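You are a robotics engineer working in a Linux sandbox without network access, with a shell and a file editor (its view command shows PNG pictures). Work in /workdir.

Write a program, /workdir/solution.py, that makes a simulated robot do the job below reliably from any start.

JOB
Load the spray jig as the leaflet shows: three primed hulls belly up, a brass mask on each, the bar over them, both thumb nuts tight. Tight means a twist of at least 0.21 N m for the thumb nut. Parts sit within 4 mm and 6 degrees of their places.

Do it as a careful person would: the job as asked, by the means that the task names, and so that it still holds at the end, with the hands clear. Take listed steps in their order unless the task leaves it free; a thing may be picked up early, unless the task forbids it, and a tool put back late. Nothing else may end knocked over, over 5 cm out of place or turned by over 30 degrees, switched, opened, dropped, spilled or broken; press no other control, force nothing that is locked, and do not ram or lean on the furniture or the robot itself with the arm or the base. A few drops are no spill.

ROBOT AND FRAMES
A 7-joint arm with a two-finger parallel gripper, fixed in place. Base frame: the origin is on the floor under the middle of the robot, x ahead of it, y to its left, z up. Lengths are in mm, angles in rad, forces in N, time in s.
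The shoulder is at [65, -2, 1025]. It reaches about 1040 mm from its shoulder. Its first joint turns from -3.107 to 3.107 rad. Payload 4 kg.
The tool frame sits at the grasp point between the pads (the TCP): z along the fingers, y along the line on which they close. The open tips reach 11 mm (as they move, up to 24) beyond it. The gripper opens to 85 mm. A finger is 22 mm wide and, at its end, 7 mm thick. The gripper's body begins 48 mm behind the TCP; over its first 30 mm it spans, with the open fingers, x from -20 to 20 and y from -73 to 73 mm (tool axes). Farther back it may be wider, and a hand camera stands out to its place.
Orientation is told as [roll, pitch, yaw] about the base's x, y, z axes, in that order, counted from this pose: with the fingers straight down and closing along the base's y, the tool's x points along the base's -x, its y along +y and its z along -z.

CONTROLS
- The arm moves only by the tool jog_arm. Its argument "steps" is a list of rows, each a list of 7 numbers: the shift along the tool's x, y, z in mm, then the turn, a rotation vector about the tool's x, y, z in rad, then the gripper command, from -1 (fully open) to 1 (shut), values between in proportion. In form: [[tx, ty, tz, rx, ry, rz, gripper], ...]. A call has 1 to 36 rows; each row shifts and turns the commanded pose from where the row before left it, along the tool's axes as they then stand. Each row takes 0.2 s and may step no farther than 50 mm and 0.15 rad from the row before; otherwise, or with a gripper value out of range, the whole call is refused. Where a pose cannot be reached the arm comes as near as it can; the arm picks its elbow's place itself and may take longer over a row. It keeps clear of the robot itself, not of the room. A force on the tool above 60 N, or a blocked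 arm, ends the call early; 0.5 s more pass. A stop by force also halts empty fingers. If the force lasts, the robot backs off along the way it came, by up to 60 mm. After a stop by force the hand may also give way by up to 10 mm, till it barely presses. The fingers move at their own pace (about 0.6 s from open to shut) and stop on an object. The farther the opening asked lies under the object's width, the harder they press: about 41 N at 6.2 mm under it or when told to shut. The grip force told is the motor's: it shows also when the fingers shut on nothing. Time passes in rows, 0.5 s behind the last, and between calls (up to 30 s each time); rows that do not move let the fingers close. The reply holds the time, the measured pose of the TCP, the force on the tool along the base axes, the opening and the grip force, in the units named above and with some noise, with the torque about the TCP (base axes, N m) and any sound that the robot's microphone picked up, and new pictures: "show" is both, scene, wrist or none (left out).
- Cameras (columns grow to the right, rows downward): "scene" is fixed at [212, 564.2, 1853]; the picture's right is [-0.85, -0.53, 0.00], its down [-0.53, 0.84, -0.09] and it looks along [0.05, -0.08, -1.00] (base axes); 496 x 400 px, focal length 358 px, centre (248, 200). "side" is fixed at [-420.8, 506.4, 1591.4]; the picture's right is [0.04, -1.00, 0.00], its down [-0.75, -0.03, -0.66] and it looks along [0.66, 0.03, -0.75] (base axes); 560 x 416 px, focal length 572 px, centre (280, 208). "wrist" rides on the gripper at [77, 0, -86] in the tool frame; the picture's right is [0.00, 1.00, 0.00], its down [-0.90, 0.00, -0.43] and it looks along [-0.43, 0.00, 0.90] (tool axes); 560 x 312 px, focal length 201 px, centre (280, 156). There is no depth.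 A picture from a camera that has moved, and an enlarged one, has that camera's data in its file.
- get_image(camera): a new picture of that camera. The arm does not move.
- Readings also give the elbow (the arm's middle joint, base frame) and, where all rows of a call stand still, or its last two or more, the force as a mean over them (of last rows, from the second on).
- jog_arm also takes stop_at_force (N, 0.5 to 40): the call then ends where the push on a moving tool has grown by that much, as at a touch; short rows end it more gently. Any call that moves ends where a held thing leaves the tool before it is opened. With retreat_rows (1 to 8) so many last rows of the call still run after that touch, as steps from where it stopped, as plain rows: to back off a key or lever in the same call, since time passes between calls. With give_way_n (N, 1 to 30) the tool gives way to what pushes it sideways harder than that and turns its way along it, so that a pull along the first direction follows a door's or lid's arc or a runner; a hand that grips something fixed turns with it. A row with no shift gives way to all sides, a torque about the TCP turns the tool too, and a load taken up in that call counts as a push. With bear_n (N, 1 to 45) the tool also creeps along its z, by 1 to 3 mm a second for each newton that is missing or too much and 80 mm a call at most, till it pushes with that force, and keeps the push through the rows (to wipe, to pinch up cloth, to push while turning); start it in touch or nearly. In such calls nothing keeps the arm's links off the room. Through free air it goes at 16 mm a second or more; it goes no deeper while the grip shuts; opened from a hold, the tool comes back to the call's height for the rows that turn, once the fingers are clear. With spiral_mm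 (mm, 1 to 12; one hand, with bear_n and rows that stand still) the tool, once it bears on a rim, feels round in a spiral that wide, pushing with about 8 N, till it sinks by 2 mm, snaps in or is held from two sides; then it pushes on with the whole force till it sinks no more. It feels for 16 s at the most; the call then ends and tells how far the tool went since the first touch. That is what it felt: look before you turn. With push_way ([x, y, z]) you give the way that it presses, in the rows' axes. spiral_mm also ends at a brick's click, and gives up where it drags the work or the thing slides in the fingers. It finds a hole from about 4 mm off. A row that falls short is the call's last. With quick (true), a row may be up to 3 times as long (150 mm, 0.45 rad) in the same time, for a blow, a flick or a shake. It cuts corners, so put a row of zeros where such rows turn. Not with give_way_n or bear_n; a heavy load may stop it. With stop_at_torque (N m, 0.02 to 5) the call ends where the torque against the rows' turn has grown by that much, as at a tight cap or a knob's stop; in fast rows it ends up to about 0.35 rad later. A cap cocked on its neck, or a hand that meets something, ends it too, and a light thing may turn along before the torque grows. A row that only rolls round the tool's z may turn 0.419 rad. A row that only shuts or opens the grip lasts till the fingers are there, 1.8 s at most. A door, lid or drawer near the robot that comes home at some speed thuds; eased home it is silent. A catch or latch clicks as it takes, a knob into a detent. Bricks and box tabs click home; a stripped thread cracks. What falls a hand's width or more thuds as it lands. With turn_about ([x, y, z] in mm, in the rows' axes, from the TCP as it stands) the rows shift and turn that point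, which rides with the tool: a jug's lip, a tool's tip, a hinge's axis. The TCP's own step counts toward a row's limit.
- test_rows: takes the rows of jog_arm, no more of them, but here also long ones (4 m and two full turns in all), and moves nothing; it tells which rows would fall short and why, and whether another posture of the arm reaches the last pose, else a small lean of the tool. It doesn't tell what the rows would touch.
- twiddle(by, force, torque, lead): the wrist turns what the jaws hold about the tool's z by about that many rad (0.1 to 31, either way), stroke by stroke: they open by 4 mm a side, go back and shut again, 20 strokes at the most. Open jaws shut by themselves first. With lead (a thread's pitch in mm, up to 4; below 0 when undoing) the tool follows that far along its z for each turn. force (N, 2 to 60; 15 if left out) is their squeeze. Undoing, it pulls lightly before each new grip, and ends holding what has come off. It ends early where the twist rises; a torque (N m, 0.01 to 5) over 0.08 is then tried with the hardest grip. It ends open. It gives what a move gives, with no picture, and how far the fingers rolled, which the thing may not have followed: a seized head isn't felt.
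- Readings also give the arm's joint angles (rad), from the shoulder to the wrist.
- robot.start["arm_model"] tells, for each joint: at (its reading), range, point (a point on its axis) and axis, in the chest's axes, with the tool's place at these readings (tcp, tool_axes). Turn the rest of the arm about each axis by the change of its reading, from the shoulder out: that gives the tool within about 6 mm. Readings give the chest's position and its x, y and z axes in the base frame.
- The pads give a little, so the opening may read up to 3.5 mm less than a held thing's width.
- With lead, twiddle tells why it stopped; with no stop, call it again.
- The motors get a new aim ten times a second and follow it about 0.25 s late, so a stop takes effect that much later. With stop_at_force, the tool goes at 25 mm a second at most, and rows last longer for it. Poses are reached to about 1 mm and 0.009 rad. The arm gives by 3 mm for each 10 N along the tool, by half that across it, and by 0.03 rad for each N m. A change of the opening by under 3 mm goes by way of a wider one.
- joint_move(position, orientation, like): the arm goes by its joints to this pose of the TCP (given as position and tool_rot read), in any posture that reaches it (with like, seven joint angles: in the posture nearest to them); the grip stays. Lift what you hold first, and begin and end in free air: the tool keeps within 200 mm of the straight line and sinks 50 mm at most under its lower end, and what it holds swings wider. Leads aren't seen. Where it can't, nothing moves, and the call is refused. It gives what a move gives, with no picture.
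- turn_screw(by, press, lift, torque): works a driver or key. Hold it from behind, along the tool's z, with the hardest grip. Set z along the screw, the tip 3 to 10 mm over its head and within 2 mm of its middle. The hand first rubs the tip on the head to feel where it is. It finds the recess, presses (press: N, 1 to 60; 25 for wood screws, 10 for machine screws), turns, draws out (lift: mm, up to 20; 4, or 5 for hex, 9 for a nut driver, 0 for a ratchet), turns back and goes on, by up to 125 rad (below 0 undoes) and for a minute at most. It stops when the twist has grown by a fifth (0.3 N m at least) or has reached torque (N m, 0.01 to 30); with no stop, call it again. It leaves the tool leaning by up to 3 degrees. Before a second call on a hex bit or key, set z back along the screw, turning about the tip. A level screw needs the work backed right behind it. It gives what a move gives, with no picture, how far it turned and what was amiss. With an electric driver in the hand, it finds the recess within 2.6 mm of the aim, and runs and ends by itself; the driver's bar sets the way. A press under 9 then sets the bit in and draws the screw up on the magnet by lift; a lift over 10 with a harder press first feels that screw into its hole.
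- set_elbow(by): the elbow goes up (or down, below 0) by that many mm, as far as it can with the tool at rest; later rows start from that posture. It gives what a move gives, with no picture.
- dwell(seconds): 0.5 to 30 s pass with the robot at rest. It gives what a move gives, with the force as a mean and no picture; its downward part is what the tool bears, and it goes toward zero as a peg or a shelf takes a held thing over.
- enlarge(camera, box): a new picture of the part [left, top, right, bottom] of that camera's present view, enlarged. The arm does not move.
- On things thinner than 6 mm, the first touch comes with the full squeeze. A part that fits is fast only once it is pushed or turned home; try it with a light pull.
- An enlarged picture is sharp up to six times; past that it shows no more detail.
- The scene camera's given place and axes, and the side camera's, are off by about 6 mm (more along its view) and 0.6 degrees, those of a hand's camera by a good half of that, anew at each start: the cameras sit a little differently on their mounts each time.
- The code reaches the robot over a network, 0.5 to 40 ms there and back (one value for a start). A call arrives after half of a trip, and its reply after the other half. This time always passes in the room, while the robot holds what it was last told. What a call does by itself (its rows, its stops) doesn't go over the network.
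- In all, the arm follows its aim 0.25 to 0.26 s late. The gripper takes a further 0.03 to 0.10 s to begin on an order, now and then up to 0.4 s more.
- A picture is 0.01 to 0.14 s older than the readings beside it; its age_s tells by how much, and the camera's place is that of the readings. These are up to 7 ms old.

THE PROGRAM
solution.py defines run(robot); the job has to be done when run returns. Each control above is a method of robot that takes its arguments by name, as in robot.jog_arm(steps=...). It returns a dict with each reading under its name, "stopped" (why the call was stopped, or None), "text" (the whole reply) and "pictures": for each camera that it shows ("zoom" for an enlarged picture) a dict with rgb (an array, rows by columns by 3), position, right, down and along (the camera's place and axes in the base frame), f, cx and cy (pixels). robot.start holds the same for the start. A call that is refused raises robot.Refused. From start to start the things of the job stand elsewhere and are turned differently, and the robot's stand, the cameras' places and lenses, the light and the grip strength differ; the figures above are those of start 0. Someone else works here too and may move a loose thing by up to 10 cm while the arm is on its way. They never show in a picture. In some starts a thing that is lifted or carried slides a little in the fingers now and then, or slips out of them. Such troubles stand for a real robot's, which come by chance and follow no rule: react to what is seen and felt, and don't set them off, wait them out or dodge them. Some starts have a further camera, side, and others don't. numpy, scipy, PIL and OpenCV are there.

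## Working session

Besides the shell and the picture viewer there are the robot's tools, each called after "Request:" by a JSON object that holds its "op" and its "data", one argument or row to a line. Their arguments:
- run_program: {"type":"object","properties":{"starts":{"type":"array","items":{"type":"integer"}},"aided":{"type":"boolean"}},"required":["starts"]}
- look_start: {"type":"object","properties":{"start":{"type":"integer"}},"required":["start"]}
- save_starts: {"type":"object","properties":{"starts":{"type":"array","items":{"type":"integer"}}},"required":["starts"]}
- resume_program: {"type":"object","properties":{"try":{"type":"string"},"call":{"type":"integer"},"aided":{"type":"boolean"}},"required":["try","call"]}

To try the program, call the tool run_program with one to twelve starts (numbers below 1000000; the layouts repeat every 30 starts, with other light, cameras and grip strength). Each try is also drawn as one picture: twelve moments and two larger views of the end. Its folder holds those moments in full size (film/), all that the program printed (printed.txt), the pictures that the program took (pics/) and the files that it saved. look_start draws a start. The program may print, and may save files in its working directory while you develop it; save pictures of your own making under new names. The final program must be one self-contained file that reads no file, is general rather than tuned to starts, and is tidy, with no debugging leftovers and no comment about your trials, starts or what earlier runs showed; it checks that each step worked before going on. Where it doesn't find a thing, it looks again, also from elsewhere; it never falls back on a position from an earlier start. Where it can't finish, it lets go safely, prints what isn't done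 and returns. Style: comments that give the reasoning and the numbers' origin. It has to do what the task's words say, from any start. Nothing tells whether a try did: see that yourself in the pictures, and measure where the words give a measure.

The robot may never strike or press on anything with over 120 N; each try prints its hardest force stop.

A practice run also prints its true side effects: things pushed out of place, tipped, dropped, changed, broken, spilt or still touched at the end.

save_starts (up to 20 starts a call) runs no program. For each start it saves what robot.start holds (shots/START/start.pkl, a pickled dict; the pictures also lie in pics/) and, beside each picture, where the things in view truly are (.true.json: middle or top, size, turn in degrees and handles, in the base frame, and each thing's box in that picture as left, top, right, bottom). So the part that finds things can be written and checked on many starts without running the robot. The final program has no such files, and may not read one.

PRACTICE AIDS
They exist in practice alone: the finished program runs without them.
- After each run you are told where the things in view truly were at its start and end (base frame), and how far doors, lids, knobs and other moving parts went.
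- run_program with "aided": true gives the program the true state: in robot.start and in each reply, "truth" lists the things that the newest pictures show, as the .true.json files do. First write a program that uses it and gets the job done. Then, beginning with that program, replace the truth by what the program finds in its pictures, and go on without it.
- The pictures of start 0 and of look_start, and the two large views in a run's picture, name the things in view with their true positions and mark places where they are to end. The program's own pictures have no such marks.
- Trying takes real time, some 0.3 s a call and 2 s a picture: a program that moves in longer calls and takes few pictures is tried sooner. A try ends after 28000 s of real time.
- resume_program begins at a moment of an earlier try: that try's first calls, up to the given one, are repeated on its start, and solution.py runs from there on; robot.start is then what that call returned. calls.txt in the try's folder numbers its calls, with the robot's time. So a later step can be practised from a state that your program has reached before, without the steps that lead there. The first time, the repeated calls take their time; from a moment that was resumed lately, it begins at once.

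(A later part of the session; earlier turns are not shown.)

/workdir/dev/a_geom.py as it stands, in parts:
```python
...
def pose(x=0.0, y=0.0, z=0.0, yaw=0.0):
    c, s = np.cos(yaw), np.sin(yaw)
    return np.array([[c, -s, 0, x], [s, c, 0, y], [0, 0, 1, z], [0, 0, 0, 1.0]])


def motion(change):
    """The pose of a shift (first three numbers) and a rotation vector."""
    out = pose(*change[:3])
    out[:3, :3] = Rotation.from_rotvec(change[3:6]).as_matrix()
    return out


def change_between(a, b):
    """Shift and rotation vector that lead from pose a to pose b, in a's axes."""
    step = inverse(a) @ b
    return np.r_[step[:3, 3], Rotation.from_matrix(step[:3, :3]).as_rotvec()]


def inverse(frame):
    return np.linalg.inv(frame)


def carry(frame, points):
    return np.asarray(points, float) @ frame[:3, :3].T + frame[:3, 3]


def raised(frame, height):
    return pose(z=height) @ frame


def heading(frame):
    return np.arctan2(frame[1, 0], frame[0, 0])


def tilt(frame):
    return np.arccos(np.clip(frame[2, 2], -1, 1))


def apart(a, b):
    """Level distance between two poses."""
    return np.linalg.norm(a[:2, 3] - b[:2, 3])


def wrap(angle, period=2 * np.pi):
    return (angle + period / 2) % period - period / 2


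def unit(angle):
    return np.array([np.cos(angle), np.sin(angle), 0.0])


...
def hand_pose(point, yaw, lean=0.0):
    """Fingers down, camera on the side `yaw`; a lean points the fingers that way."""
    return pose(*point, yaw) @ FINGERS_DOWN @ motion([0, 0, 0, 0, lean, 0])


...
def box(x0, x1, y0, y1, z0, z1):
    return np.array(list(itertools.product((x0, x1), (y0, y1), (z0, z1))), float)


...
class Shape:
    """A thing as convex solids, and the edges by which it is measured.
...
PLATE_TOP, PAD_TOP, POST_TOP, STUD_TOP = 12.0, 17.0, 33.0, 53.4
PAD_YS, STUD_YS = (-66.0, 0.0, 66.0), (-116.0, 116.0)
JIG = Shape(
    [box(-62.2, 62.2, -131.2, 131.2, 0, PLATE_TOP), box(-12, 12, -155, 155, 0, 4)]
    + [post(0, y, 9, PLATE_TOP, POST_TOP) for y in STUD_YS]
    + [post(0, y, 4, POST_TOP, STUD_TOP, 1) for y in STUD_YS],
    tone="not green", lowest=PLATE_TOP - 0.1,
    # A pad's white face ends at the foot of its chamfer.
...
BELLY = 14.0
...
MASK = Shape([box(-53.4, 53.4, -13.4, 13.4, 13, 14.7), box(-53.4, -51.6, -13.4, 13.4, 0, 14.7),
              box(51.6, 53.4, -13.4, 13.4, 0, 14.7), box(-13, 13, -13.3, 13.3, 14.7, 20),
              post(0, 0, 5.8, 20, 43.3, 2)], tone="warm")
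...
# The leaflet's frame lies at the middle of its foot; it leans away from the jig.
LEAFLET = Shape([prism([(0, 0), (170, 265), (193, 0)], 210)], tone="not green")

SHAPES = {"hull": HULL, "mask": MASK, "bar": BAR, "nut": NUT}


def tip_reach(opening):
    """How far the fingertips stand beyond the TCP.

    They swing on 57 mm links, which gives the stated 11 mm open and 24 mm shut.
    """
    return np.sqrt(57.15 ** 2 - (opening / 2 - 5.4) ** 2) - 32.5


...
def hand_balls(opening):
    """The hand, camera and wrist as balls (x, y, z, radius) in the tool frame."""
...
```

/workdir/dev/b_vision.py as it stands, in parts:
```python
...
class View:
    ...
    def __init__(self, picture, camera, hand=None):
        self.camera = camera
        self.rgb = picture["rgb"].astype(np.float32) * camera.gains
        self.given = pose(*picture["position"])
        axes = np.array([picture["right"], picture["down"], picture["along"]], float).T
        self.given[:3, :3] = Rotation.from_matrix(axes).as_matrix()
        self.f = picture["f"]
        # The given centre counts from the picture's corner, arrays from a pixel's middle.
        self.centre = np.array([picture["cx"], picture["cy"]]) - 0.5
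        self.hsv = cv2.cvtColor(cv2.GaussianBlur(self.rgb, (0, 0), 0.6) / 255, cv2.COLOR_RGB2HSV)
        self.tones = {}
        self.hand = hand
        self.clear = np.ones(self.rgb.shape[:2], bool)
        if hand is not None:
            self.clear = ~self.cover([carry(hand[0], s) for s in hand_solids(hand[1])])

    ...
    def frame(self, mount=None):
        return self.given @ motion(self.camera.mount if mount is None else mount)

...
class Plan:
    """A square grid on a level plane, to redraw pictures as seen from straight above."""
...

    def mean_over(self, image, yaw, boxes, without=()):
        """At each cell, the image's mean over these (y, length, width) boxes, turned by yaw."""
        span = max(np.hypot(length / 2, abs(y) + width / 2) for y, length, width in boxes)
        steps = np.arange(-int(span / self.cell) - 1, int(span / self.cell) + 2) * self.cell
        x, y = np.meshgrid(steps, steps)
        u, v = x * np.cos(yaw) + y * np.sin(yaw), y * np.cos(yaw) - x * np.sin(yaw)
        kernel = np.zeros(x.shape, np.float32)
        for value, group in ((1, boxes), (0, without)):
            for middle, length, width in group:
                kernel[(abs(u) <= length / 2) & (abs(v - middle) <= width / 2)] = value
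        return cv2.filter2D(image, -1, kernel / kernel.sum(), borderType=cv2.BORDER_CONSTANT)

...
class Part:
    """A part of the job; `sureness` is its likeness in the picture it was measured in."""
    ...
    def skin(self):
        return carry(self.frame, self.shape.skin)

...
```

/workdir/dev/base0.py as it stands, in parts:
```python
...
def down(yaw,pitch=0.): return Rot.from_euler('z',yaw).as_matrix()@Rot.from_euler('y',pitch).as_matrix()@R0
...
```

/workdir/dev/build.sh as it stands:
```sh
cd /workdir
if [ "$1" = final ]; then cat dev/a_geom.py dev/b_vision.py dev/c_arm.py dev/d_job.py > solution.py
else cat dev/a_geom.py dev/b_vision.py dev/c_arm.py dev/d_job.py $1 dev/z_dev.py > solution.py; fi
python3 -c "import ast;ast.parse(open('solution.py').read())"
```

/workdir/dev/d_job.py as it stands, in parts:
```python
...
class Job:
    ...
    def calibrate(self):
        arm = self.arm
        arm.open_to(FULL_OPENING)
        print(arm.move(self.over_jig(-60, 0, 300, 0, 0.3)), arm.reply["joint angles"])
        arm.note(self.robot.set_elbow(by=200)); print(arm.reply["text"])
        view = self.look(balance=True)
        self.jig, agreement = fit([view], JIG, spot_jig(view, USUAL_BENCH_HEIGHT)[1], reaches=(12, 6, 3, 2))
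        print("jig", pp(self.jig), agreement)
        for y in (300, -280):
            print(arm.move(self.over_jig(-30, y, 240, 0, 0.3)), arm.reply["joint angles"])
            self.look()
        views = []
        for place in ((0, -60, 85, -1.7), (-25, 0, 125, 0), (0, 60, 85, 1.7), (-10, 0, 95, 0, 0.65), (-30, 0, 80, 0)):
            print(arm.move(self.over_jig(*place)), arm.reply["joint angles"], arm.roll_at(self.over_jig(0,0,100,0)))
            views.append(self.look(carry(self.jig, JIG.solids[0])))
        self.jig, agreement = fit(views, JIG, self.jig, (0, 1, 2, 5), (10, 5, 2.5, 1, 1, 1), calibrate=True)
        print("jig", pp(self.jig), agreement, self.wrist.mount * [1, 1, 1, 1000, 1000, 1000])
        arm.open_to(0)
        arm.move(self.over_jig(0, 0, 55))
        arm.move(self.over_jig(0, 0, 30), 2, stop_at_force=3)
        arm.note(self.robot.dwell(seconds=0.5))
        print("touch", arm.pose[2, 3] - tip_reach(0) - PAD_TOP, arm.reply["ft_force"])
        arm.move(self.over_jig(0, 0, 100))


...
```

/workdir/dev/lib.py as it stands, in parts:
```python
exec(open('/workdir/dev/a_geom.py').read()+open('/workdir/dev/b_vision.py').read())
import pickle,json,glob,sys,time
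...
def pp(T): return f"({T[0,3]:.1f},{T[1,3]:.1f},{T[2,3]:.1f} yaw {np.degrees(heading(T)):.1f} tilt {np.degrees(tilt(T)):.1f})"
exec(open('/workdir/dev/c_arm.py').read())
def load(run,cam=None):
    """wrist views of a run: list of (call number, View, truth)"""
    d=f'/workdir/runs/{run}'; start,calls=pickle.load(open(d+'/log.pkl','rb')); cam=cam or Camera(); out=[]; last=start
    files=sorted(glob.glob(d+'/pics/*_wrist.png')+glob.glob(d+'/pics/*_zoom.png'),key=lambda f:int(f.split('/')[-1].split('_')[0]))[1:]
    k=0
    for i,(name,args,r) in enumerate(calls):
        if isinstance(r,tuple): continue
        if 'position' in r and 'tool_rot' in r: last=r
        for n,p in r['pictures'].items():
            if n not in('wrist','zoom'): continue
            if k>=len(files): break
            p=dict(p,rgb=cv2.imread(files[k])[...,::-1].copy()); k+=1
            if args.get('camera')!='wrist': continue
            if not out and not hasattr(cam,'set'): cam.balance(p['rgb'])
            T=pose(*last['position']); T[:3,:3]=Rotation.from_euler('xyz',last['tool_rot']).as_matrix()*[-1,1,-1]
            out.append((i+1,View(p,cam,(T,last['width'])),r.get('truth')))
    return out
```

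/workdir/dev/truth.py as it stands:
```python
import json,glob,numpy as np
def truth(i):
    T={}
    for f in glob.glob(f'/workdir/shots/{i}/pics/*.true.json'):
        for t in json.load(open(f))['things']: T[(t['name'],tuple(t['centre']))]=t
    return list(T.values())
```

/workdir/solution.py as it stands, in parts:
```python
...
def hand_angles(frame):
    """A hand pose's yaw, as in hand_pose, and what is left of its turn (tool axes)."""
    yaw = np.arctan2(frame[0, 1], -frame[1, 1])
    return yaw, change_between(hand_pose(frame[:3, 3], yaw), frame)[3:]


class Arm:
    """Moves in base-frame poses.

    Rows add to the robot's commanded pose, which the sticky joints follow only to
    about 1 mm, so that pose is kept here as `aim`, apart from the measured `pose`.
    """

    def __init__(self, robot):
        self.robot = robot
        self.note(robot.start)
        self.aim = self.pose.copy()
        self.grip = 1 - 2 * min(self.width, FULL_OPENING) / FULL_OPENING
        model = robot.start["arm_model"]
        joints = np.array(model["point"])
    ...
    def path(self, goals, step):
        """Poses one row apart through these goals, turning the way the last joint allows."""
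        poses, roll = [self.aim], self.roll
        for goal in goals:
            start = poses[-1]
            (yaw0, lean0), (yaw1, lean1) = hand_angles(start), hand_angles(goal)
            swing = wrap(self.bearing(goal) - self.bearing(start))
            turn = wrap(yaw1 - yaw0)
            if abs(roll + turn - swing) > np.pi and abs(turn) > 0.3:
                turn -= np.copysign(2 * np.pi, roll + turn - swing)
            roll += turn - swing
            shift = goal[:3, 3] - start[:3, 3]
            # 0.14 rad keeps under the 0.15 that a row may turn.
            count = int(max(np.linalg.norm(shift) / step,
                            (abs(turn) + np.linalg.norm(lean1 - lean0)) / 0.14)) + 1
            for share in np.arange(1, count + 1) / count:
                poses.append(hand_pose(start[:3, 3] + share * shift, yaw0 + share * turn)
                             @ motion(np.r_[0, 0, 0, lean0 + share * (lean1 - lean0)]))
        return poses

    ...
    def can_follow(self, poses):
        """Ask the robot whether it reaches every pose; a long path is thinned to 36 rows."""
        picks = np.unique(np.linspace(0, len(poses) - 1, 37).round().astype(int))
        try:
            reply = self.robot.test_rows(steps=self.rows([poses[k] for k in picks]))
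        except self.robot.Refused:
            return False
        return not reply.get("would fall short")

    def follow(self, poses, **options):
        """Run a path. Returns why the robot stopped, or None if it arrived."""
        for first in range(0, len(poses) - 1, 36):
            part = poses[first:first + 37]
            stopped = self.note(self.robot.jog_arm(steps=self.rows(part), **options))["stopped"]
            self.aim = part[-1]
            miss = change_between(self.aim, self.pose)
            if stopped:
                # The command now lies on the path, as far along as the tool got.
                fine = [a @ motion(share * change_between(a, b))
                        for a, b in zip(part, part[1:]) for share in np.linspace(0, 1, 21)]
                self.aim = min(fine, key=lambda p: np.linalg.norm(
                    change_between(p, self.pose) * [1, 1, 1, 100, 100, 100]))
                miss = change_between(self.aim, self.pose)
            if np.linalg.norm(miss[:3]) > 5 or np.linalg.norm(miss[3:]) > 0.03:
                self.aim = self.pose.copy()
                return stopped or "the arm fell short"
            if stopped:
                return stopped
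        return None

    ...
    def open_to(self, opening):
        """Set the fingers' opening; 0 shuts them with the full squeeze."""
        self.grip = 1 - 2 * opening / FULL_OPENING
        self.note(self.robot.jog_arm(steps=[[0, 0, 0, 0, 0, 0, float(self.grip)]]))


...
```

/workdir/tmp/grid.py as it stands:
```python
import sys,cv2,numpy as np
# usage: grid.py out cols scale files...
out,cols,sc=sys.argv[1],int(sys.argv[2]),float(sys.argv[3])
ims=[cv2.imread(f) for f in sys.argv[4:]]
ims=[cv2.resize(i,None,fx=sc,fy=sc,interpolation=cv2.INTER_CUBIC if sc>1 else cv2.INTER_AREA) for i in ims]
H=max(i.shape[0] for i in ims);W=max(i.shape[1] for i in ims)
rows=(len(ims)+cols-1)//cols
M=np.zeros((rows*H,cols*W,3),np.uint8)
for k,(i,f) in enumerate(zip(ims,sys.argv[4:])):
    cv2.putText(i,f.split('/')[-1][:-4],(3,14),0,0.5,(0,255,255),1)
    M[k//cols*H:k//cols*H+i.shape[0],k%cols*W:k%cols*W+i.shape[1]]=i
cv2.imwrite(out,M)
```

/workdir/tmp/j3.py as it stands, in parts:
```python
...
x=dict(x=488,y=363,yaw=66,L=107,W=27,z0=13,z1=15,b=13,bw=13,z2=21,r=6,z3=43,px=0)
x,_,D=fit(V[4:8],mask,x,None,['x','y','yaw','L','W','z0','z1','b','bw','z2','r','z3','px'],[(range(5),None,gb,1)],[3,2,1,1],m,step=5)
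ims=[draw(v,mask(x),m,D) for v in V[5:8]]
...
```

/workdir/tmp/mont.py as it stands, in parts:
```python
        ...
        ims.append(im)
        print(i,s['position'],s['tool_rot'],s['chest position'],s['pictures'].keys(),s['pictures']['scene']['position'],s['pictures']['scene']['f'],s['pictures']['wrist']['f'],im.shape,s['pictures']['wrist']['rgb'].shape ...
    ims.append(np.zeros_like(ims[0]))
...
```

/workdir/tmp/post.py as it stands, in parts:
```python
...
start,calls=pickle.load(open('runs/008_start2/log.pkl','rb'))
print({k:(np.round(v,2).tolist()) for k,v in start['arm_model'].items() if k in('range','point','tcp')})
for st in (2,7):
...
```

View /workdir/tmp/a.png

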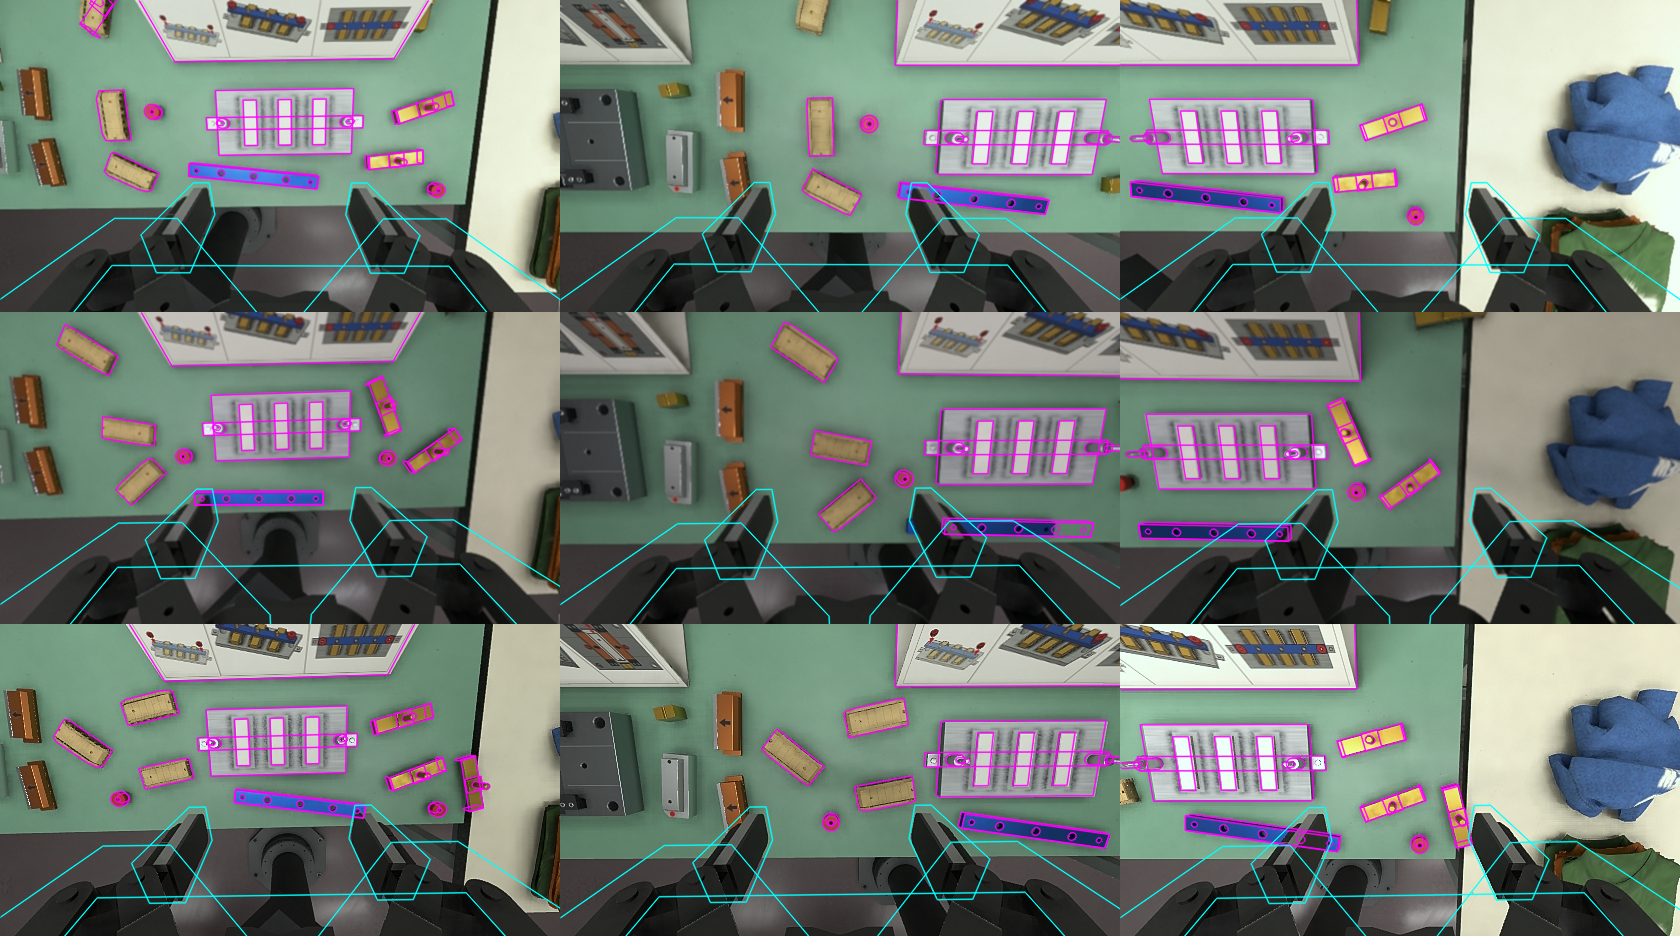

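```bash
cd /workdir && cat > dev/c_arm.py <<'E'
# ---------------------------------------------------------------- the arm

FULL_OPENING = 85.0


def hand_angles(frame):
    """A hand pose's yaw, as in hand_pose, and what is left of its turn (tool axes)."""
    yaw = np.arctan2(frame[0, 1], -frame[1, 1])
    return yaw, change_between(hand_pose(frame[:3, 3], yaw), frame)[3:]


class Arm:
    """Moves in base-frame poses.

    Rows add to the robot's commanded pose, which the sticky joints follow only to
    about 1 mm, so that pose is kept here as `aim`, apart from the measured `pose`.
    """

    def __init__(self, robot):
        self.robot = robot
        self.note(robot.start)
        self.aim = self.pose.copy()
        self.grip = 1 - 2 * min(self.width, FULL_OPENING) / FULL_OPENING
        model = robot.start["arm_model"]
        joints = np.array(model["point"])
        self.shoulder = np.r_[joints[0, :2], joints[1, 2]] + robot.start["chest position"]
        self.upper_arm = np.linalg.norm(joints[3] - joints[1])
        self.forearm = np.linalg.norm(joints[5] - joints[3])
        self.hand_length = np.linalg.norm(model["tcp"] - joints[5])

    def note(self, reply):
        self.reply = reply
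        self.pose = pose(*reply["position"])
        self.pose[:3, :3] = Rotation.from_euler("xyz", reply["tool_rot"]).as_matrix() * [-1, 1, -1]
        self.width = reply["width"]
        self.joints = reply["joint angles"]
        return reply

    def bearing(self, frame):
        return np.arctan2(frame[1, 3] - self.shoulder[1], frame[0, 3] - self.shoulder[0])

    def distance(self, frame):
        return np.linalg.norm(frame[:2, 3] - self.shoulder[:2])

    def posture(self, hand):
        """With the elbow up: spare reach, the wrist's downward bend and the last joint's roll."""
        out = hand[:3, 3] - self.hand_length * hand[:3, 2] - self.shoulder
        reach = np.linalg.norm(out)
        out /= reach
        left = unit(np.arctan2(out[1], out[0]) + np.pi / 2)
        dip = np.arccos(np.clip((self.forearm ** 2 + reach ** 2 - self.upper_arm ** 2)
                                / (2 * self.forearm * reach), -1, 1))
        hinge = np.cross(out * np.cos(dip) - np.cross(out, left) * np.sin(dip), hand[:3, 2])
        roll = np.arctan2(hinge @ hand[:3, 0], -hinge @ hand[:3, 1])
        return self.upper_arm + self.forearm - reach, hinge @ left, roll

    def at_ease(self, hand):
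        """Whether a pose keeps off a straight elbow, a straight wrist and the roll's stop (3.05)."""
        spare, bend, roll = self.posture(hand)
        return spare > 12 and bend > 0.2 and abs(roll) < 2.75

    def path(self, goals, step):
        """Poses one row apart through these goals, turning the way the last joint allows."""
        poses = [self.aim]
        roll = self.joints[6]
        for goal in goals:
            start = poses[-1]
            (yaw0, lean0), (yaw1, lean1) = hand_angles(start), hand_angles(goal)
            turn, end_roll = wrap(yaw1 - yaw0), self.posture(goal)[2]
            if abs(turn) > 0.2:
                needed = end_roll - roll + wrap(self.bearing(goal) - self.bearing(start))
                turn = needed + wrap(turn - needed)
                roll = end_roll
            shift = goal[:3, 3] - start[:3, 3]
            # 0.14 rad keeps under the 0.15 that a row may turn.
            count = int(max(np.linalg.norm(shift) / step,
                            (abs(turn) + np.linalg.norm(lean1 - lean0)) / 0.14)) + 1
            for share in np.arange(1, count + 1) / count:
                poses.append(hand_pose(start[:3, 3] + share * shift, yaw0 + share * turn)
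                             @ motion(np.r_[0, 0, 0, lean0 + share * (lean1 - lean0)]))
        return poses

    def rows(self, poses):
        return [[*map(float, change_between(a, b)), float(self.grip)] for a, b in zip(poses, poses[1:])]

    def can_follow(self, poses):
        """Ask the robot whether it reaches every pose; a long path is thinned to 36 rows."""
        picks = np.unique(np.linspace(0, len(poses) - 1, 37).round().astype(int))
        try:
            reply = self.robot.test_rows(steps=self.rows([poses[k] for k in picks]))
        except self.robot.Refused:
            return False
        return not reply.get("would fall short")

    def follow(self, poses, **options):
        """Run a path. Returns why the robot stopped, or None if it arrived."""
        for first in range(0, len(poses) - 1, 36):
            part = poses[first:first + 37]
            stopped = self.note(self.robot.jog_arm(steps=self.rows(part), **options))["stopped"]
            self.aim = part[-1]
            if stopped:
                # The command now lies on the path, as far along as the tool got.
                fine = [a @ motion(share * change_between(a, b))
                        for a, b in zip(part, part[1:]) for share in np.linspace(0, 1, 21)]
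                self.aim = min(fine, key=lambda p: np.linalg.norm(
                    change_between(p, self.pose) * [1, 1, 1, 100, 100, 100]))
            miss = change_between(self.aim, self.pose)
            if np.linalg.norm(miss[:3]) > 5 or np.linalg.norm(miss[3:]) > 0.03:
                self.aim = self.pose.copy()
                return stopped or "the arm fell short"
            if stopped:
                return stopped
        return None

    def move(self, goal, step=35.0, **options):
        return self.follow(self.path([goal], step), **options)

    def steer(self, goal, step=35.0, **options):
        """Move so that the measured pose, rather than the commanded one, comes to the goal."""
        return self.move(goal @ inverse(self.pose) @ self.aim, step, **options)

    def rise(self, height, step=20.0, **options):
        return self.move(raised(self.aim, height), step, **options)

    def open_to(self, opening):
        """Set the fingers' opening; 0 shuts them with the full squeeze."""
        self.grip = 1 - 2 * opening / FULL_OPENING
        self.note(self.robot.jog_arm(steps=[[0, 0, 0, 0, 0, 0, float(self.grip)]]))


E
cat > dev/d_plan.py <<'E'
# ---------------------------------------------------------------- planning

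# The leaflet's steps: each part's kind and its seat in the jig's frame. A hull
# stands on the plate around its pad, a mask's plate lies on the hull's belly, the
# bar on the masks' blocks and the posts, and a nut ends on the bar.
STEPS = ([("hull", pose(0.7, y, PLATE_TOP)) for y in PAD_YS]
         + [("mask", pose(0, y, PLATE_TOP + BELLY - 13)) for y in PAD_YS]
         + [("bar", pose(0, 0, POST_TOP, np.pi / 2))]
         + [("nut", pose(0, y, POST_TOP + 10)) for y in STUD_YS])

# The width between the pads, and the fingertips' height over the part's foot. A
# mask is held by its peg, since on its seat the hull's tracks flank its plate.
GRIPS = {"hull": (40.7, 3.0), "mask": (11.6, 22.5), "bar": (26.0, 2.0), "nut": (27.8, 5.0)}

TRAVEL = 70.0  # a carried part's foot over the bench; seated pegs stand 56 mm high
WALL = 195.0  # the wall is just behind the leaflet's back foot


class Grasp:
    """A hand pose on a part, the opening to come with, and how awkward it is."""

    def __init__(self, part, hand, opening, cost):
        self.part, self.hand, self.opening, self.cost = part, hand, opening, cost
        self.held = inverse(hand) @ part.frame
        self.place = None  # where this grasp is to put the part


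class Bench:
    """What stands where, and what the hand can do among those things."""

    def __init__(self, arm, jig, leaflet):
        self.arm, self.jig, self.leaflet = arm, jig, leaflet
        self.level = jig[2, 3]
        self.loose, self.fitted = [], []
        self.plan = Plan(jig @ pose(60), 280, 560, 2.5)
        self.bare = np.zeros(self.plan.points.shape[:2], bool)  # cells seen as bare bench

    def obstacles(self, without=None):
        parts = [part.skin() for part in self.loose + self.fitted if part is not without]
        return cKDTree(np.concatenate([carry(self.jig, JIG.skin), carry(self.leaflet, LEAFLET.skin)] + parts))

    def room(self, obstacles, hand, opening):
        """The least gap between the hand and the things or the wall."""
        balls = hand_balls(opening)
        centres = carry(hand, balls[:, :3])
        to_wall = WALL - carry(inverse(self.leaflet), centres)[:, 0]
        return np.min(np.minimum(obstacles.query(centres, distance_upper_bound=150)[0], to_wall) - balls[:, 3])

    def access(self, obstacles, hand, opening):
        """The least gap on the way straight down to a hand pose; -1 if the arm is ill at ease."""
        if not (self.arm.at_ease(hand) and self.arm.at_ease(raised(hand, TRAVEL))):
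            return -1.0
        return min(self.room(obstacles, raised(hand, height), opening) for height in (0, 15, 40, TRAVEL))

    def grasps(self, part, obstacles):
        """The ways to take hold of a part, easiest first.

        Beyond about 700 mm the hand has to lean. It leans only about the line on
        which the fingers close, so the part stays level between the pads. A far
        hull that lies crosswise to the arm can then be had only askew.
        """
        width, tips = GRIPS[part.kind]
        if part.kind in ("mask", "nut"):
            ways = [(self.arm.bearing(part.frame) + turn, 0.0, 0.0) for turn in np.arange(-10, 11) * 0.26]
        else:
            skews = (0, -0.2, 0.2, -0.4, 0.4, -0.6, 0.6) if part.kind == "hull" else (0,)
            ways = [(heading(part.frame) + end + skew, skew, shift)
                    for end in (0, np.pi) for skew in skews for shift in (0, -15, 15, -28, 28)]
        found = []
        for (yaw, skew, shift), lean in itertools.product(ways, np.arange(7) * 0.1):
            # A finger is 22 mm wide, so a lean brings one corner of its tip down.
            tip = carry(part.frame, [shift, 0, tips + 11 * np.sin(lean)]) + 5 * np.sin(lean) * unit(yaw)
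            hand = hand_pose(tip, yaw, lean) @ pose(z=-tip_reach(width))
            for play in (16, 7):
                opening = width / np.cos(skew) + 22 * abs(np.tan(skew)) + play
                gap = self.access(obstacles, hand, min(opening, FULL_OPENING))
                if gap > 2:
                    cost = (10 * lean + 15 * abs(skew) + 0.06 * abs(shift) + 0.2 * (16 - play)
                            + 0.3 * max(0, 10 - gap) + 0.2 * self.arm.posture(hand)[2] ** 2)
                    found.append(Grasp(part, hand, min(opening, FULL_OPENING), cost))
                if gap > 4 or gap == -1:
                    break
        return sorted(found, key=lambda grasp: grasp.cost)

    def to_seat(self, grasps, seat, obstacles):
        """The easiest of these grasps that can also put the part on its seat, or None."""
        options = []
        for grasp in grasps:
            kind = grasp.part.kind
            lean = np.pi - tilt(grasp.hand)
            askew = kind == "hull" and abs(grasp.held[1, 0]) > 0.1
            if askew or lean > (0.01 if kind == "nut" else 0.25):  # a nut is turned about the tool's axis
                continue
            turns = {"hull": [0], "nut": np.arange(12) * np.pi / 6}.get(kind, [0, np.pi])
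            for turn in turns:
                place = seat @ pose(yaw=turn)
                hand = place @ inverse(grasp.held)
                if self.access(obstacles, hand, GRIPS[kind][0] + 8) > 1:
                    options.append((grasp.cost + 0.2 * self.arm.posture(hand)[2] ** 2, grasp, place))
            if options and grasp.cost > min(option[0] for option in options):
                break
        if not options:
            return None
        grasp.cost, grasp, place = min(options, key=lambda option: option[0])
        grasp.place = place
        return grasp

    def to_rest(self, grasps, obstacles):
        """A grasp that moves its part to bare bench where it is easier to take, or None."""
        room = cv2.distanceTransform(self.bare.astype(np.uint8), cv2.DIST_L2, 5) * self.plan.cell
        spots = self.plan.points[::8, ::8][room[::8, ::8] > 25]
        for grasp in grasps[:4]:
            part, options = grasp.part, []
            outline = part.shape.skin[::8]
            yaw, here = hand_angles(grasp.hand)[0], self.arm.distance(part.frame)
            for spot, turn in itertools.product(spots, (0, -0.4, 0.4, -0.8, 0.8)):
                place = pose(*spot)
                distance = self.arm.distance(place)
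                if not 420 < distance < max(here - 40, 660):
                    continue
                place = place @ pose(yaw=self.arm.bearing(place) + turn - yaw + heading(part.frame))
                # A hull's nose that points at the robot asks for a roll that the wrist lacks.
                if part.kind == "hull" and abs(wrap(heading(place) - self.arm.bearing(place))) > 2.6:
                    continue
                options.append((max(distance - 660, 0) + 0.2 * apart(place, part.frame) + 30 * abs(turn), place))
            for _, place in sorted(options, key=lambda option: option[0]):
                points = carry(place, outline)
                if (self.plan.read(room, points).min() > 12 and obstacles.query(points)[0].min() > 22
                        and self.access(obstacles, place @ inverse(grasp.held), grasp.opening) > 5):
                    grasp.place = place
                    return grasp
        return None

    def routes(self, goal, opening, held=None):
        """Clear paths to a hand pose: straight, or by the lane in front of the leaflet.

        `held` is a part with its pose in the tool frame.
        """
        obstacles = self.obstacles()

        def in_lane(hand):
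            back = max(0.0, carry(inverse(self.jig), hand[:3, 3])[0] - 20)
            return pose(*(-back * self.jig[:3, 0])) @ hand

        def gap(hand):
            load = obstacles.query(carry(hand, held.skin()[::4]))[0].min() if held else np.inf
            return min(load, self.room(obstacles, hand, opening))

        start = self.arm.aim
        least = min(10.0, gap(start) - 1, gap(goal) - 1)
        for vias in ([], [in_lane(start)], [in_lane(goal)], [in_lane(start), in_lane(goal)]):
            if all(gap(hand) > least for hand in self.arm.path(vias + [goal], 15.0)):
                yield vias + [goal]

    def viewpoint(self, point, distance, turn=0.0):
        """A hand pose whose camera sees a point from this far, clear of the fingers."""
        # The open part of the picture is centred 10 degrees off the tool's z.
        offset = np.array([77, 0, -86]) + distance * np.array([-np.sin(0.17), 0, np.cos(0.17)])
        obstacles = self.obstacles()
        for lean, more in itertools.product((0.2, 0.0, 0.35, 0.5, 0.65, 0.8), (0, -0.5, 0.5)):
            hand = hand_pose(point, heading(self.jig) + turn + more, lean) @ pose(*-offset)
            if self.arm.at_ease(hand) and self.room(obstacles, hand, FULL_OPENING) > 25:
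                return hand
        return None


E
python3 - <<'E'
p='/workdir/dev/b_vision.py'; s=open(p).read()
s=s.replace('''    def mean_over(self''','''    def read(self, image, points):
        """A map's values under these points; 0 outside the grid."""
        cells = carry(inverse(pose(*self.points[0, 0], heading(self.frame))), points) / self.cell
        return map_coordinates(image, [cells[:, 1], cells[:, 0]], order=0)

    def mean_over(self''')
open(p,'w').write(s)
p='/workdir/dev/lib.py'; s=open(p).read()
s=s.replace("exec(open('/workdir/dev/c_arm.py').read())","exec(open('/workdir/dev/c_arm.py').read()+open('/workdir/dev/d_plan.py').read())")
open(p,'w').write(s)
p='/workdir/dev/build.sh'; s=open(p).read()
s=s.replace("dev/d_job.py","dev/d_plan.py dev/e_job.py")
open(p,'w').write(s)
E
mv dev/d_job.py dev/e_job.py
cat > tmp/pl.py <<'E'
import sys; sys.path.insert(0,'dev')
from lib import *
from truth import truth
Js=pickle.load(open('tmp/jigs.pkl','rb'))
class R: pass
for i in map(int,sys.argv[1:]):
    r=R(); r.start=pickle.load(open(f'shots/{i}/start.pkl','rb')); arm=Arm(r); J=Js[i]; t0=time.time()
    B=Bench(arm,J,J@pose(118))
    for t in truth(i):
        for k in SHAPES:
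            if t['name'].endswith(k): B.loose.append(Part(k,pose(*t['centre'][:2],740,np.radians(t['yaw']))))
    L=carry(inverse(J),B.plan.points); B.bare=(L[...,0]>-150)&(L[...,0]<300)&(L[...,1]>-370)&(L[...,1]<440)&~((abs(L[...,0])<63)&(abs(L[...,1])<132))&~((L[...,0]>118)&(abs(L[...,1])<210))
    out=[]
    def d(g): return f"{g.part.kind[0]}{arm.distance(g.part.frame):.0f}"+(f" L{np.pi-tilt(g.hand):.1f}" if tilt(g.hand)<3.1 else '')+(f" S{abs(np.arcsin(g.held[1,0])):.1f}" if g.part.kind=='hull' and abs(g.held[1,0])>.1 else '')+(f" c{g.cost:.0f}" if g.cost>3 else '')
    for kind,seat in STEPS:
        for n in range(4):
            opts=[];rest=[]
            for p in B.loose:
                if p.kind!=kind: continue
                ob=B.obstacles(p); gs=B.grasps(p,ob); g=B.to_seat(gs,J@seat,ob)
                if g: opts.append(g)
                else: rest.append((gs,ob))
            if opts:
                g=min(opts,key=lambda g:g.cost); B.loose.remove(g.part); B.fitted.append(Part(kind,g.place))
                if g.cost>3 or tilt(g.hand)<3.1: out.append(d(g))
                break
            g=None
            for gs,ob in rest:
                g=g or B.to_rest(gs,ob)
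            if not g: out.append(f'**FAIL {kind} {[len(gs) for gs,_ in rest]}'); break
            out.append('['+d(g)+f'>{arm.distance(g.place):.0f}]'); g.part.frame=g.place
    print(i,', '.join(out),f'{time.time()-t0:.0f}s',flush=True)
E
(python3 tmp/pl.py $(seq 0 14) > tmp/p1.txt 2>&1 &  python3 tmp/pl.py $(seq 15 29) > tmp/p2.txt 2>&1; wait); cat tmp/p1.txt tmp/p2.txt
```

```text
0 [h794 L0.3 c4>658], m710 L0.1, n670 c3 20s
1 [h873 L0.6 S0.4 c12>657], n654 c4 17s
2 m711 L0.1, **FAIL mask [0] 11s
3 [h733 L0.2>659], [h834 L0.4 c5>655] 18s
4 [h820 L0.5 S0.6 c14>661] 18s
5 [h849 L0.5 c5>659], [m799 L0.3 c3>661] 19s
6 [h844 L0.4 c5>660], [m779 L0.3 c3>659] 17s
7 [h860 L0.6 S0.4 c12>661], n678 c5 22s
8 h772 L0.2 c4, m730 L0.1, n684 c5 17s
9 h784 L0.2 c4, [m820 L0.4 c4>653] 15s
10 h787 L0.2 19s
11 [h792 L0.3 c3>658], [m779 L0.3 c3>659], b535 c4, [n721 L0.2>655] 20s
12 m722 L0.1, [m782 L0.3 c3>652], [m832 L0.4 c4>664] 16s
13 [h804 L0.4 c5>660] 18s
14 **FAIL hull [0] 11s
15 **FAIL hull [0], [m882 L0.6 c6>653] 13s
16  18s
17 h741 L0.1 14s
18 [h855 L0.6 c7>656], m734 L0.1, m724 L0.1, [n769 L0.2>657] 11s
19 [h738 L0.4 c4>648], **FAIL hull [0], b534 L0.1 c7 16s
20  26s
21 h727 L0.2 c3, [h744 L0.1>660] 18s
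22 m713 L0.1, [m856 L0.6 c6>660], **FAIL nut [0] 18s
23 h737 L0.1, [h836 L0.5 S0.2 c9>670] 12s
24 [h801 L0.3 c3>654], **FAIL mask [0] 14s
25 [h807 L0.3 c4>663] 17s
26 [h815 L0.4 c4>665], m713 L0.1 16s
27 [h823 L0.6 S0.6 c15>649] 19s
28 [h516>505], [h792 L0.3 c4>661] 18s
29 [h770 L0.2>659], m762 L0.2, [n729 L0.1>652] 18s
```

```bash
cd /workdir && cat > tmp/f.py <<'E'
import sys; sys.path.insert(0,'dev')
from lib import *
from truth import truth
Js=pickle.load(open('tmp/jigs.pkl','rb'))
class R: pass
for i in range(30):
    r=R(); r.start=pickle.load(open(f'shots/{i}/start.pkl','rb')); arm=Arm(r); J=Js[i]
    lf=[t for t in truth(i) if 'leaflet' in t['name']]
    for t in truth(i):
        for k in SHAPES:
            if t['name'].endswith(k):
                T=pose(*t['centre'][:2],740,np.radians(t['yaw'])); D=arm.distance(T)
                if i in (2,14,15,19,22,24) and D>720 or D>845: print(i,k,'D%.0f'%D,'off radial %.0f'%np.degrees(wrap(heading(T)-arm.bearing(T),np.pi)),'jig',pp(inverse(J)@T),'bearing-jig %.0f'%np.degrees(arm.bearing(T)-heading(J)))
print(arm.upper_arm,arm.forearm,arm.hand_length,arm.shoulder)
print([(i,t['centre'],t['size']) for i in range(30) for t in truth(i) if 'leaflet' in t['name']][:3])
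E
python3 tmp/f.py
```

```text
1 hull D873 off radial 50 jig (169.0,336.0,0.0 yaw -98.0 tilt 0.0) bearing-jig 32
2 mask D853 off radial 24 jig (216.6,-256.5,0.0 yaw -9.0 tilt 0.0) bearing-jig -33
5 hull D849 off radial -29 jig (254.4,313.8,0.0 yaw -7.0 tilt 0.0) bearing-jig 22
7 hull D860 off radial -55 jig (173.3,283.1,0.0 yaw -27.0 tilt 0.0) bearing-jig 28
14 hull D853 off radial 83 jig (251.0,273.0,0.0 yaw -72.0 tilt 0.0) bearing-jig 25
15 hull D862 off radial -82 jig (161.1,344.2,0.0 yaw -59.0 tilt 0.0) bearing-jig 23
15 mask D882 off radial -13 jig (182.0,-323.2,0.0 yaw -35.0 tilt 0.0) bearing-jig -22
18 hull D855 off radial -41 jig (101.5,344.1,0.0 yaw -11.0 tilt 0.0) bearing-jig 30
19 hull D738 off radial 75 jig (53.6,209.6,0.0 yaw 107.0 tilt 0.0) bearing-jig 32
19 hull D885 off radial -69 jig (190.5,269.2,0.0 yaw -38.0 tilt 0.0) bearing-jig 31
22 mask D856 off radial 19 jig (180.0,-267.0,0.0 yaw -12.0 tilt 0.0) bearing-jig -31
24 hull D801 off radial 13 jig (160.3,295.6,0.0 yaw -147.0 tilt 0.0) bearing-jig 20
24 mask D867 off radial -10 jig (227.4,-262.7,0.0 yaw -29.0 tilt 0.0) bearing-jig -19
420.7637579450017 314.39346367251335 309.50006462034867 [5.9900e+01 1.0000e-01 1.0246e+03]
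[(2, [717.0, 335.0, 873.0], [420.0, 193.0, 265.0]), (6, [595.0, 558.0, 873.0], [420.0, 193.0, 265.0]), (8, [540.0, 653.0, 873.0], [420.0, 193.0, 265.0])]
```

```bash
cd /workdir && python3 - <<'E'
p='/workdir/dev/d_plan.py'; s=open(p).read()
old=s[s.index('    def grasps(self'):s.index('    def to_rest(')]
new='''    def grasps(self, part, obstacles):
        """The ways to take hold of a part, easiest first.

        Beyond about 700 mm the hand has to lean. It leans only about the line on
        which the fingers close, so the part stays level between the pads.
        """
        width, tips = GRIPS[part.kind]
        across = [heading(part.frame), heading(part.frame) + np.pi]
        if part.kind in ("hull", "bar"):
            ways = [(yaw, shift, width, tips) for yaw in across for shift in (0, -15, 15, -28, 28)]
        else:
            ways = [(self.arm.bearing(part.frame) + turn, 0, width, tips) for turn in np.arange(-10, 11) * 0.26]
        if part.kind == "mask":  # where the leaflet shields its peg, one end of its plate will do
            ways += [(yaw, shift, MASK.size[1], 3.0) for yaw in across for shift in (-44, 44)]
        found = []
        for (yaw, shift, width, tips), lean in itertools.product(ways, np.arange(8) * 0.1):
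            # A finger is 22 mm wide, so a lean brings one corner of its tip down.
            tip = carry(part.frame, [shift, 0, tips + 11 * np.sin(lean)]) + 5 * np.sin(lean) * unit(yaw)
            hand = hand_pose(tip, yaw, lean) @ pose(z=-tip_reach(width))
            for play in (16, 7):
                gap = self.access(obstacles, hand, width + play)
                if gap > 2:
                    cost = (10 * lean + 0.06 * abs(shift) + 0.2 * (16 - play) + 0.3 * max(0, 10 - gap)
                            + 0.2 * self.arm.posture(hand)[2] ** 2)
                    found.append(Grasp(part, hand, width, width + play, cost))
                if gap > 10 or gap == -1:
                    break
        return sorted(found, key=lambda grasp: grasp.cost)

    def to_seat(self, grasps, seat, obstacles):
        """The easiest of these grasps that can also put the part on its seat, or None."""
        for grasp in grasps:
            kind = grasp.part.kind
            # A nut is screwed on about the tool's axis, so it has to be held straight.
            if grasp.width != GRIPS[kind][0] or np.pi - tilt(grasp.hand) > (0.01 if kind == "nut" else 0.25):
                continue
            turns = {"hull": [0], "nut": np.arange(12) * np.pi / 6}.get(kind, [0, np.pi])
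            hands = [seat @ pose(yaw=turn) @ inverse(grasp.held) for turn in turns]
            for hand in sorted(hands, key=lambda hand: abs(self.arm.posture(hand)[2])):
                if self.access(obstacles, hand, grasp.width + 8) > 1:
                    grasp.place = hand @ grasp.held
                    return grasp
        return None

    def to_turn(self, part, obstacles):
        """Where shut fingertips begin and end a pull that turns a far hull toward the arm.

        Pulled 30 mm from its middle, a 100 x 41 mm footprint turns about a point
        32 mm from the middle on the other side (its radius of gyration is 31 mm).
        """
        bearing = self.arm.bearing(part.frame)
        far = np.sign(part.frame[:3, 1] @ unit(bearing))
        own = cKDTree(part.skin())
        for end in sorted((-1, 1), key=lambda end: end * part.frame[:3, 0] @ unit(bearing)):
            pivot = part.frame @ pose(-32 * end)
            swings = [pivot @ pose(yaw=-end * far * angle) @ inverse(pivot) for angle in (0.35, 0.7)]
            if min(obstacles.query(carry(swing, part.skin()))[0].min() for swing in swings) < 6:
                continue
            touch = carry(part.frame, [30 * end, 20.3 * far, 0])
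            for lean, turn in itertools.product(np.arange(4, 10) * 0.1, (0, -0.2, 0.2, -0.4, 0.4)):
                hand = hand_pose(touch + [0, 0, 4 + 11 * np.sin(lean)], bearing + turn, lean) @ pose(z=-tip_reach(0))
                while self.room(own, hand, 0) < 1:
                    hand = pose(*(2 * far * part.frame[:3, 1])) @ hand
                first = pose(*(4 * far * part.frame[:3, 1])) @ hand
                last = pose(*(carry(swings[-1], touch) - touch)) @ hand
                if self.access(obstacles, first, 0) > 5 and self.access(obstacles, last, 0) > 5:
                    return first, last
        return None

'''
s=s.replace(old,new)
s=s.replace('''    """A hand pose on a part, the opening to come with, and how awkward it is."""

    def __init__(self, part, hand, opening, cost):
        self.part, self.hand, self.opening, self.cost = part, hand, opening, cost
''','''    """A hand pose on a part, the width gripped, the opening to come with, and its awkwardness."""

    def __init__(self, part, hand, width, opening, cost):
        self.part, self.hand, self.width, self.opening, self.cost = part, hand, width, opening, cost
''')
open(p,'w').write(s)
p='/workdir/tmp/pl.py'; s=open(p).read()
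s=s.replace("rest.append((gs,ob))","rest.append((gs,ob,p))").replace("for gs,ob in rest:","for gs,ob,p in rest:").replace("for gs,_ in rest","for gs,_,_ in rest")
s=s.replace("""            if not g: out""","""            if not g and kind=='hull':
                gs,ob,p=rest[0]; t=B.to_turn(p,ob)
                if t:
                    e=np.sign(carry(inverse(p.frame),(t[0]@pose(z=24))[:3,3])[0]); far=np.sign(p.frame[:3,1]@unit(arm.bearing(p.frame)))
                    pv=p.frame@pose(-32*e); p.frame=pv@pose(yaw=-e*far*.6)@inverse(pv)@p.frame; out.append(f'PULL L{np.pi-tilt(t[0]):.1f}'); continue
            if not g: out""")
s=s.replace("""(f" S{abs(np.arcsin(g.held[1,0])):.1f}" if g.part.kind=='hull' and abs(g.held[1,0])>.1 else '')""","""(' END' if g.width!=GRIPS[g.part.kind][0] else '')""").replace("range(4)","range(5)")
open(p,'w').write(s)
E
(python3 tmp/pl.py $(seq 0 14) > tmp/p1.txt 2>&1 &  python3 tmp/pl.py $(seq 15 29) > tmp/p2.txt 2>&1; wait); cat tmp/p1.txt tmp/p2.txt
```

```text
Still running in the background as job /tmp/bash_jobs.1000/84191c90e4af (pid 1920).
```

```bash
cd /workdir && cat tmp/p1.txt tmp/p2.txt; ps aux | grep pl.py | head -3
```

```text
0 [h794 L0.3 c4>658], m710 L0.1, n670 c3 9s
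1 PULL L0.6, [h863 L0.5 c5>657], n654 c4 11s
2 m711 L0.1, **FAIL mask [0] 5s
3 [h733 L0.2>659], [h834 L0.4 c5>655] 8s
4 PULL L0.5, [h805 L0.4 c4>661] 7s
5 [h849 L0.5 c5>659], [m799 L0.3 c3>661] 8s
6 [h844 L0.4 c5>660], [m779 L0.3 c3>659] 9s
7 PULL L0.6, [h849 L0.4 c7>651], n678 c5 19s
8 h772 L0.2 c4, m730 L0.1, n684 c5 10s
9 h784 L0.2 c4, [m820 L0.4 c4>653] 8s
10 h787 L0.2 11s
11 [h792 L0.3 c3>658], [m779 L0.3 c3>659], b535 c4, [n721 L0.2>655] 11s
12 m722 L0.1, [m782 L0.3 c3>652], [m832 L0.4 c4>664] 9s
13 [h804 L0.4 c5>660] 12s
15 PULL L0.6, [h845 L0.7 c7>661], [m882 L0.6 c6>653] 8s
16  8s
17 h741 L0.1 8s
18 [h855 L0.6 c7>656], m734 L0.1, m724 L0.1, [n769 L0.2>657] 5s
19 [h738 L0.4 c4>648], PULL L0.7, [h871 L0.6 c10>651], b534 L0.1 c7 8s
20  10s
21 h727 L0.2 c3, [h744 L0.1>660] 10s
22 m713 L0.1, [m856 L0.6 c6>660], **FAIL nut [0] 12s
23 h737 L0.1, PULL L0.5, [h826 L0.4 c4>657] 10s
24 [h801 L0.3 c3>654], **FAIL mask [0] 8s
25 [h807 L0.3 c4>663] 8s
26 [h815 L0.4 c4>665], m713 L0.1 7s
27 PULL L0.5, [h806 L0.5 c5>661] 12s
28 [h516>505], [h792 L0.3 c4>661] 12s
29 [h770 L0.2>659], m762 L0.2, [n729 L0.1>652] 12s
agent     1949  0.0  0.0   4320  2652 ?        S    19:42   0:00 grep pl.py
```

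```bash
cd /workdir && kill 1924; python3 - <<'E'
p='/workdir/dev/d_plan.py'; s=open(p).read()
s=s.replace('''WALL = 195.0  # the wall is just behind the leaflet's back foot
''','')
s=s.replace('''        return cKDTree(np.concatenate([carry(self.jig, JIG.skin), carry(self.leaflet, LEAFLET.skin)] + parts))''','''        fixed = [carry(self.jig, JIG.skin), carry(self.leaflet, LEAFLET.skin), carry(self.leaflet, WALL.skin)]
        return cKDTree(np.concatenate(fixed + parts))''')
old=s[s.index('    def room('):s.index('    def access(')]
new='''    def room(self, obstacles, hand, opening):
        """The least gap between the hand and the obstacles."""
        balls = hand_balls(opening)
        return np.min(obstacles.query(carry(hand, balls[:, :3]), distance_upper_bound=150)[0] - balls[:, 3])

'''
s=s.replace(old,new)
open(p,'w').write(s)
p='/workdir/dev/a_geom.py'; s=open(p).read()
s=s.replace('''tone="not green")

SHAPES''','''tone="not green")
WALL = Shape([box(210, 215, -500, 500, 0, 400)])  # in the leaflet's frame, just behind it

SHAPES''')
open(p,'w').write(s)
E
cat > tmp/f.py <<'E'
import sys; sys.path.insert(0,'dev')
from lib import *
from truth import truth
Js=pickle.load(open('tmp/jigs.pkl','rb'))
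class R: pass
for i in range(30):
    lf=[t for t in truth(i) if 'leaflet' in t['name']]
    if lf: print(i,carry(inverse(Js[i]),lf[0]['centre']).round(),end=' ')
print()
for i in (22,):
    for t in truth(i):
        for k in SHAPES:
            if t['name'].endswith(k): print(k,pp(inverse(Js[i])@pose(*t['centre'][:2],740,np.radians(t['yaw']))))
E
python3 tmp/f.py; python3 tmp/grid.py tmp/a.png 2 1.4 shots/{2,22,24,14}/pics/000_side.png
```

```text
2 [209.  -3. 133.] 6 [181. -13. 133.] 8 [213.   7. 133.] 14 [202. -14. 133.] 20 [219.  22. 133.] 22 [200.  22. 133.] 24 [210.   7. 133.] 25 [203. -18. 133.] 28 [214.   7. 133.] 
hull (-144.9,359.6,0.0 yaw -50.0 tilt 0.0)
mask (-138.5,-287.4,0.0 yaw -95.0 tilt 0.0)
hull (72.0,371.1,0.0 yaw -131.0 tilt 0.0)
mask (40.6,-219.9,0.0 yaw 100.0 tilt 0.0)
hull (51.0,235.7,0.0 yaw 83.0 tilt 0.0)
mask (180.0,-267.0,0.0 yaw -12.0 tilt 0.0)
bar (-101.5,-59.1,0.0 yaw -87.0 tilt 0.0)
nut (-100.2,233.0,0.0 yaw -164.0 tilt 0.0)
nut (65.6,-32.8,0.0 yaw -10.0 tilt 0.0)
```

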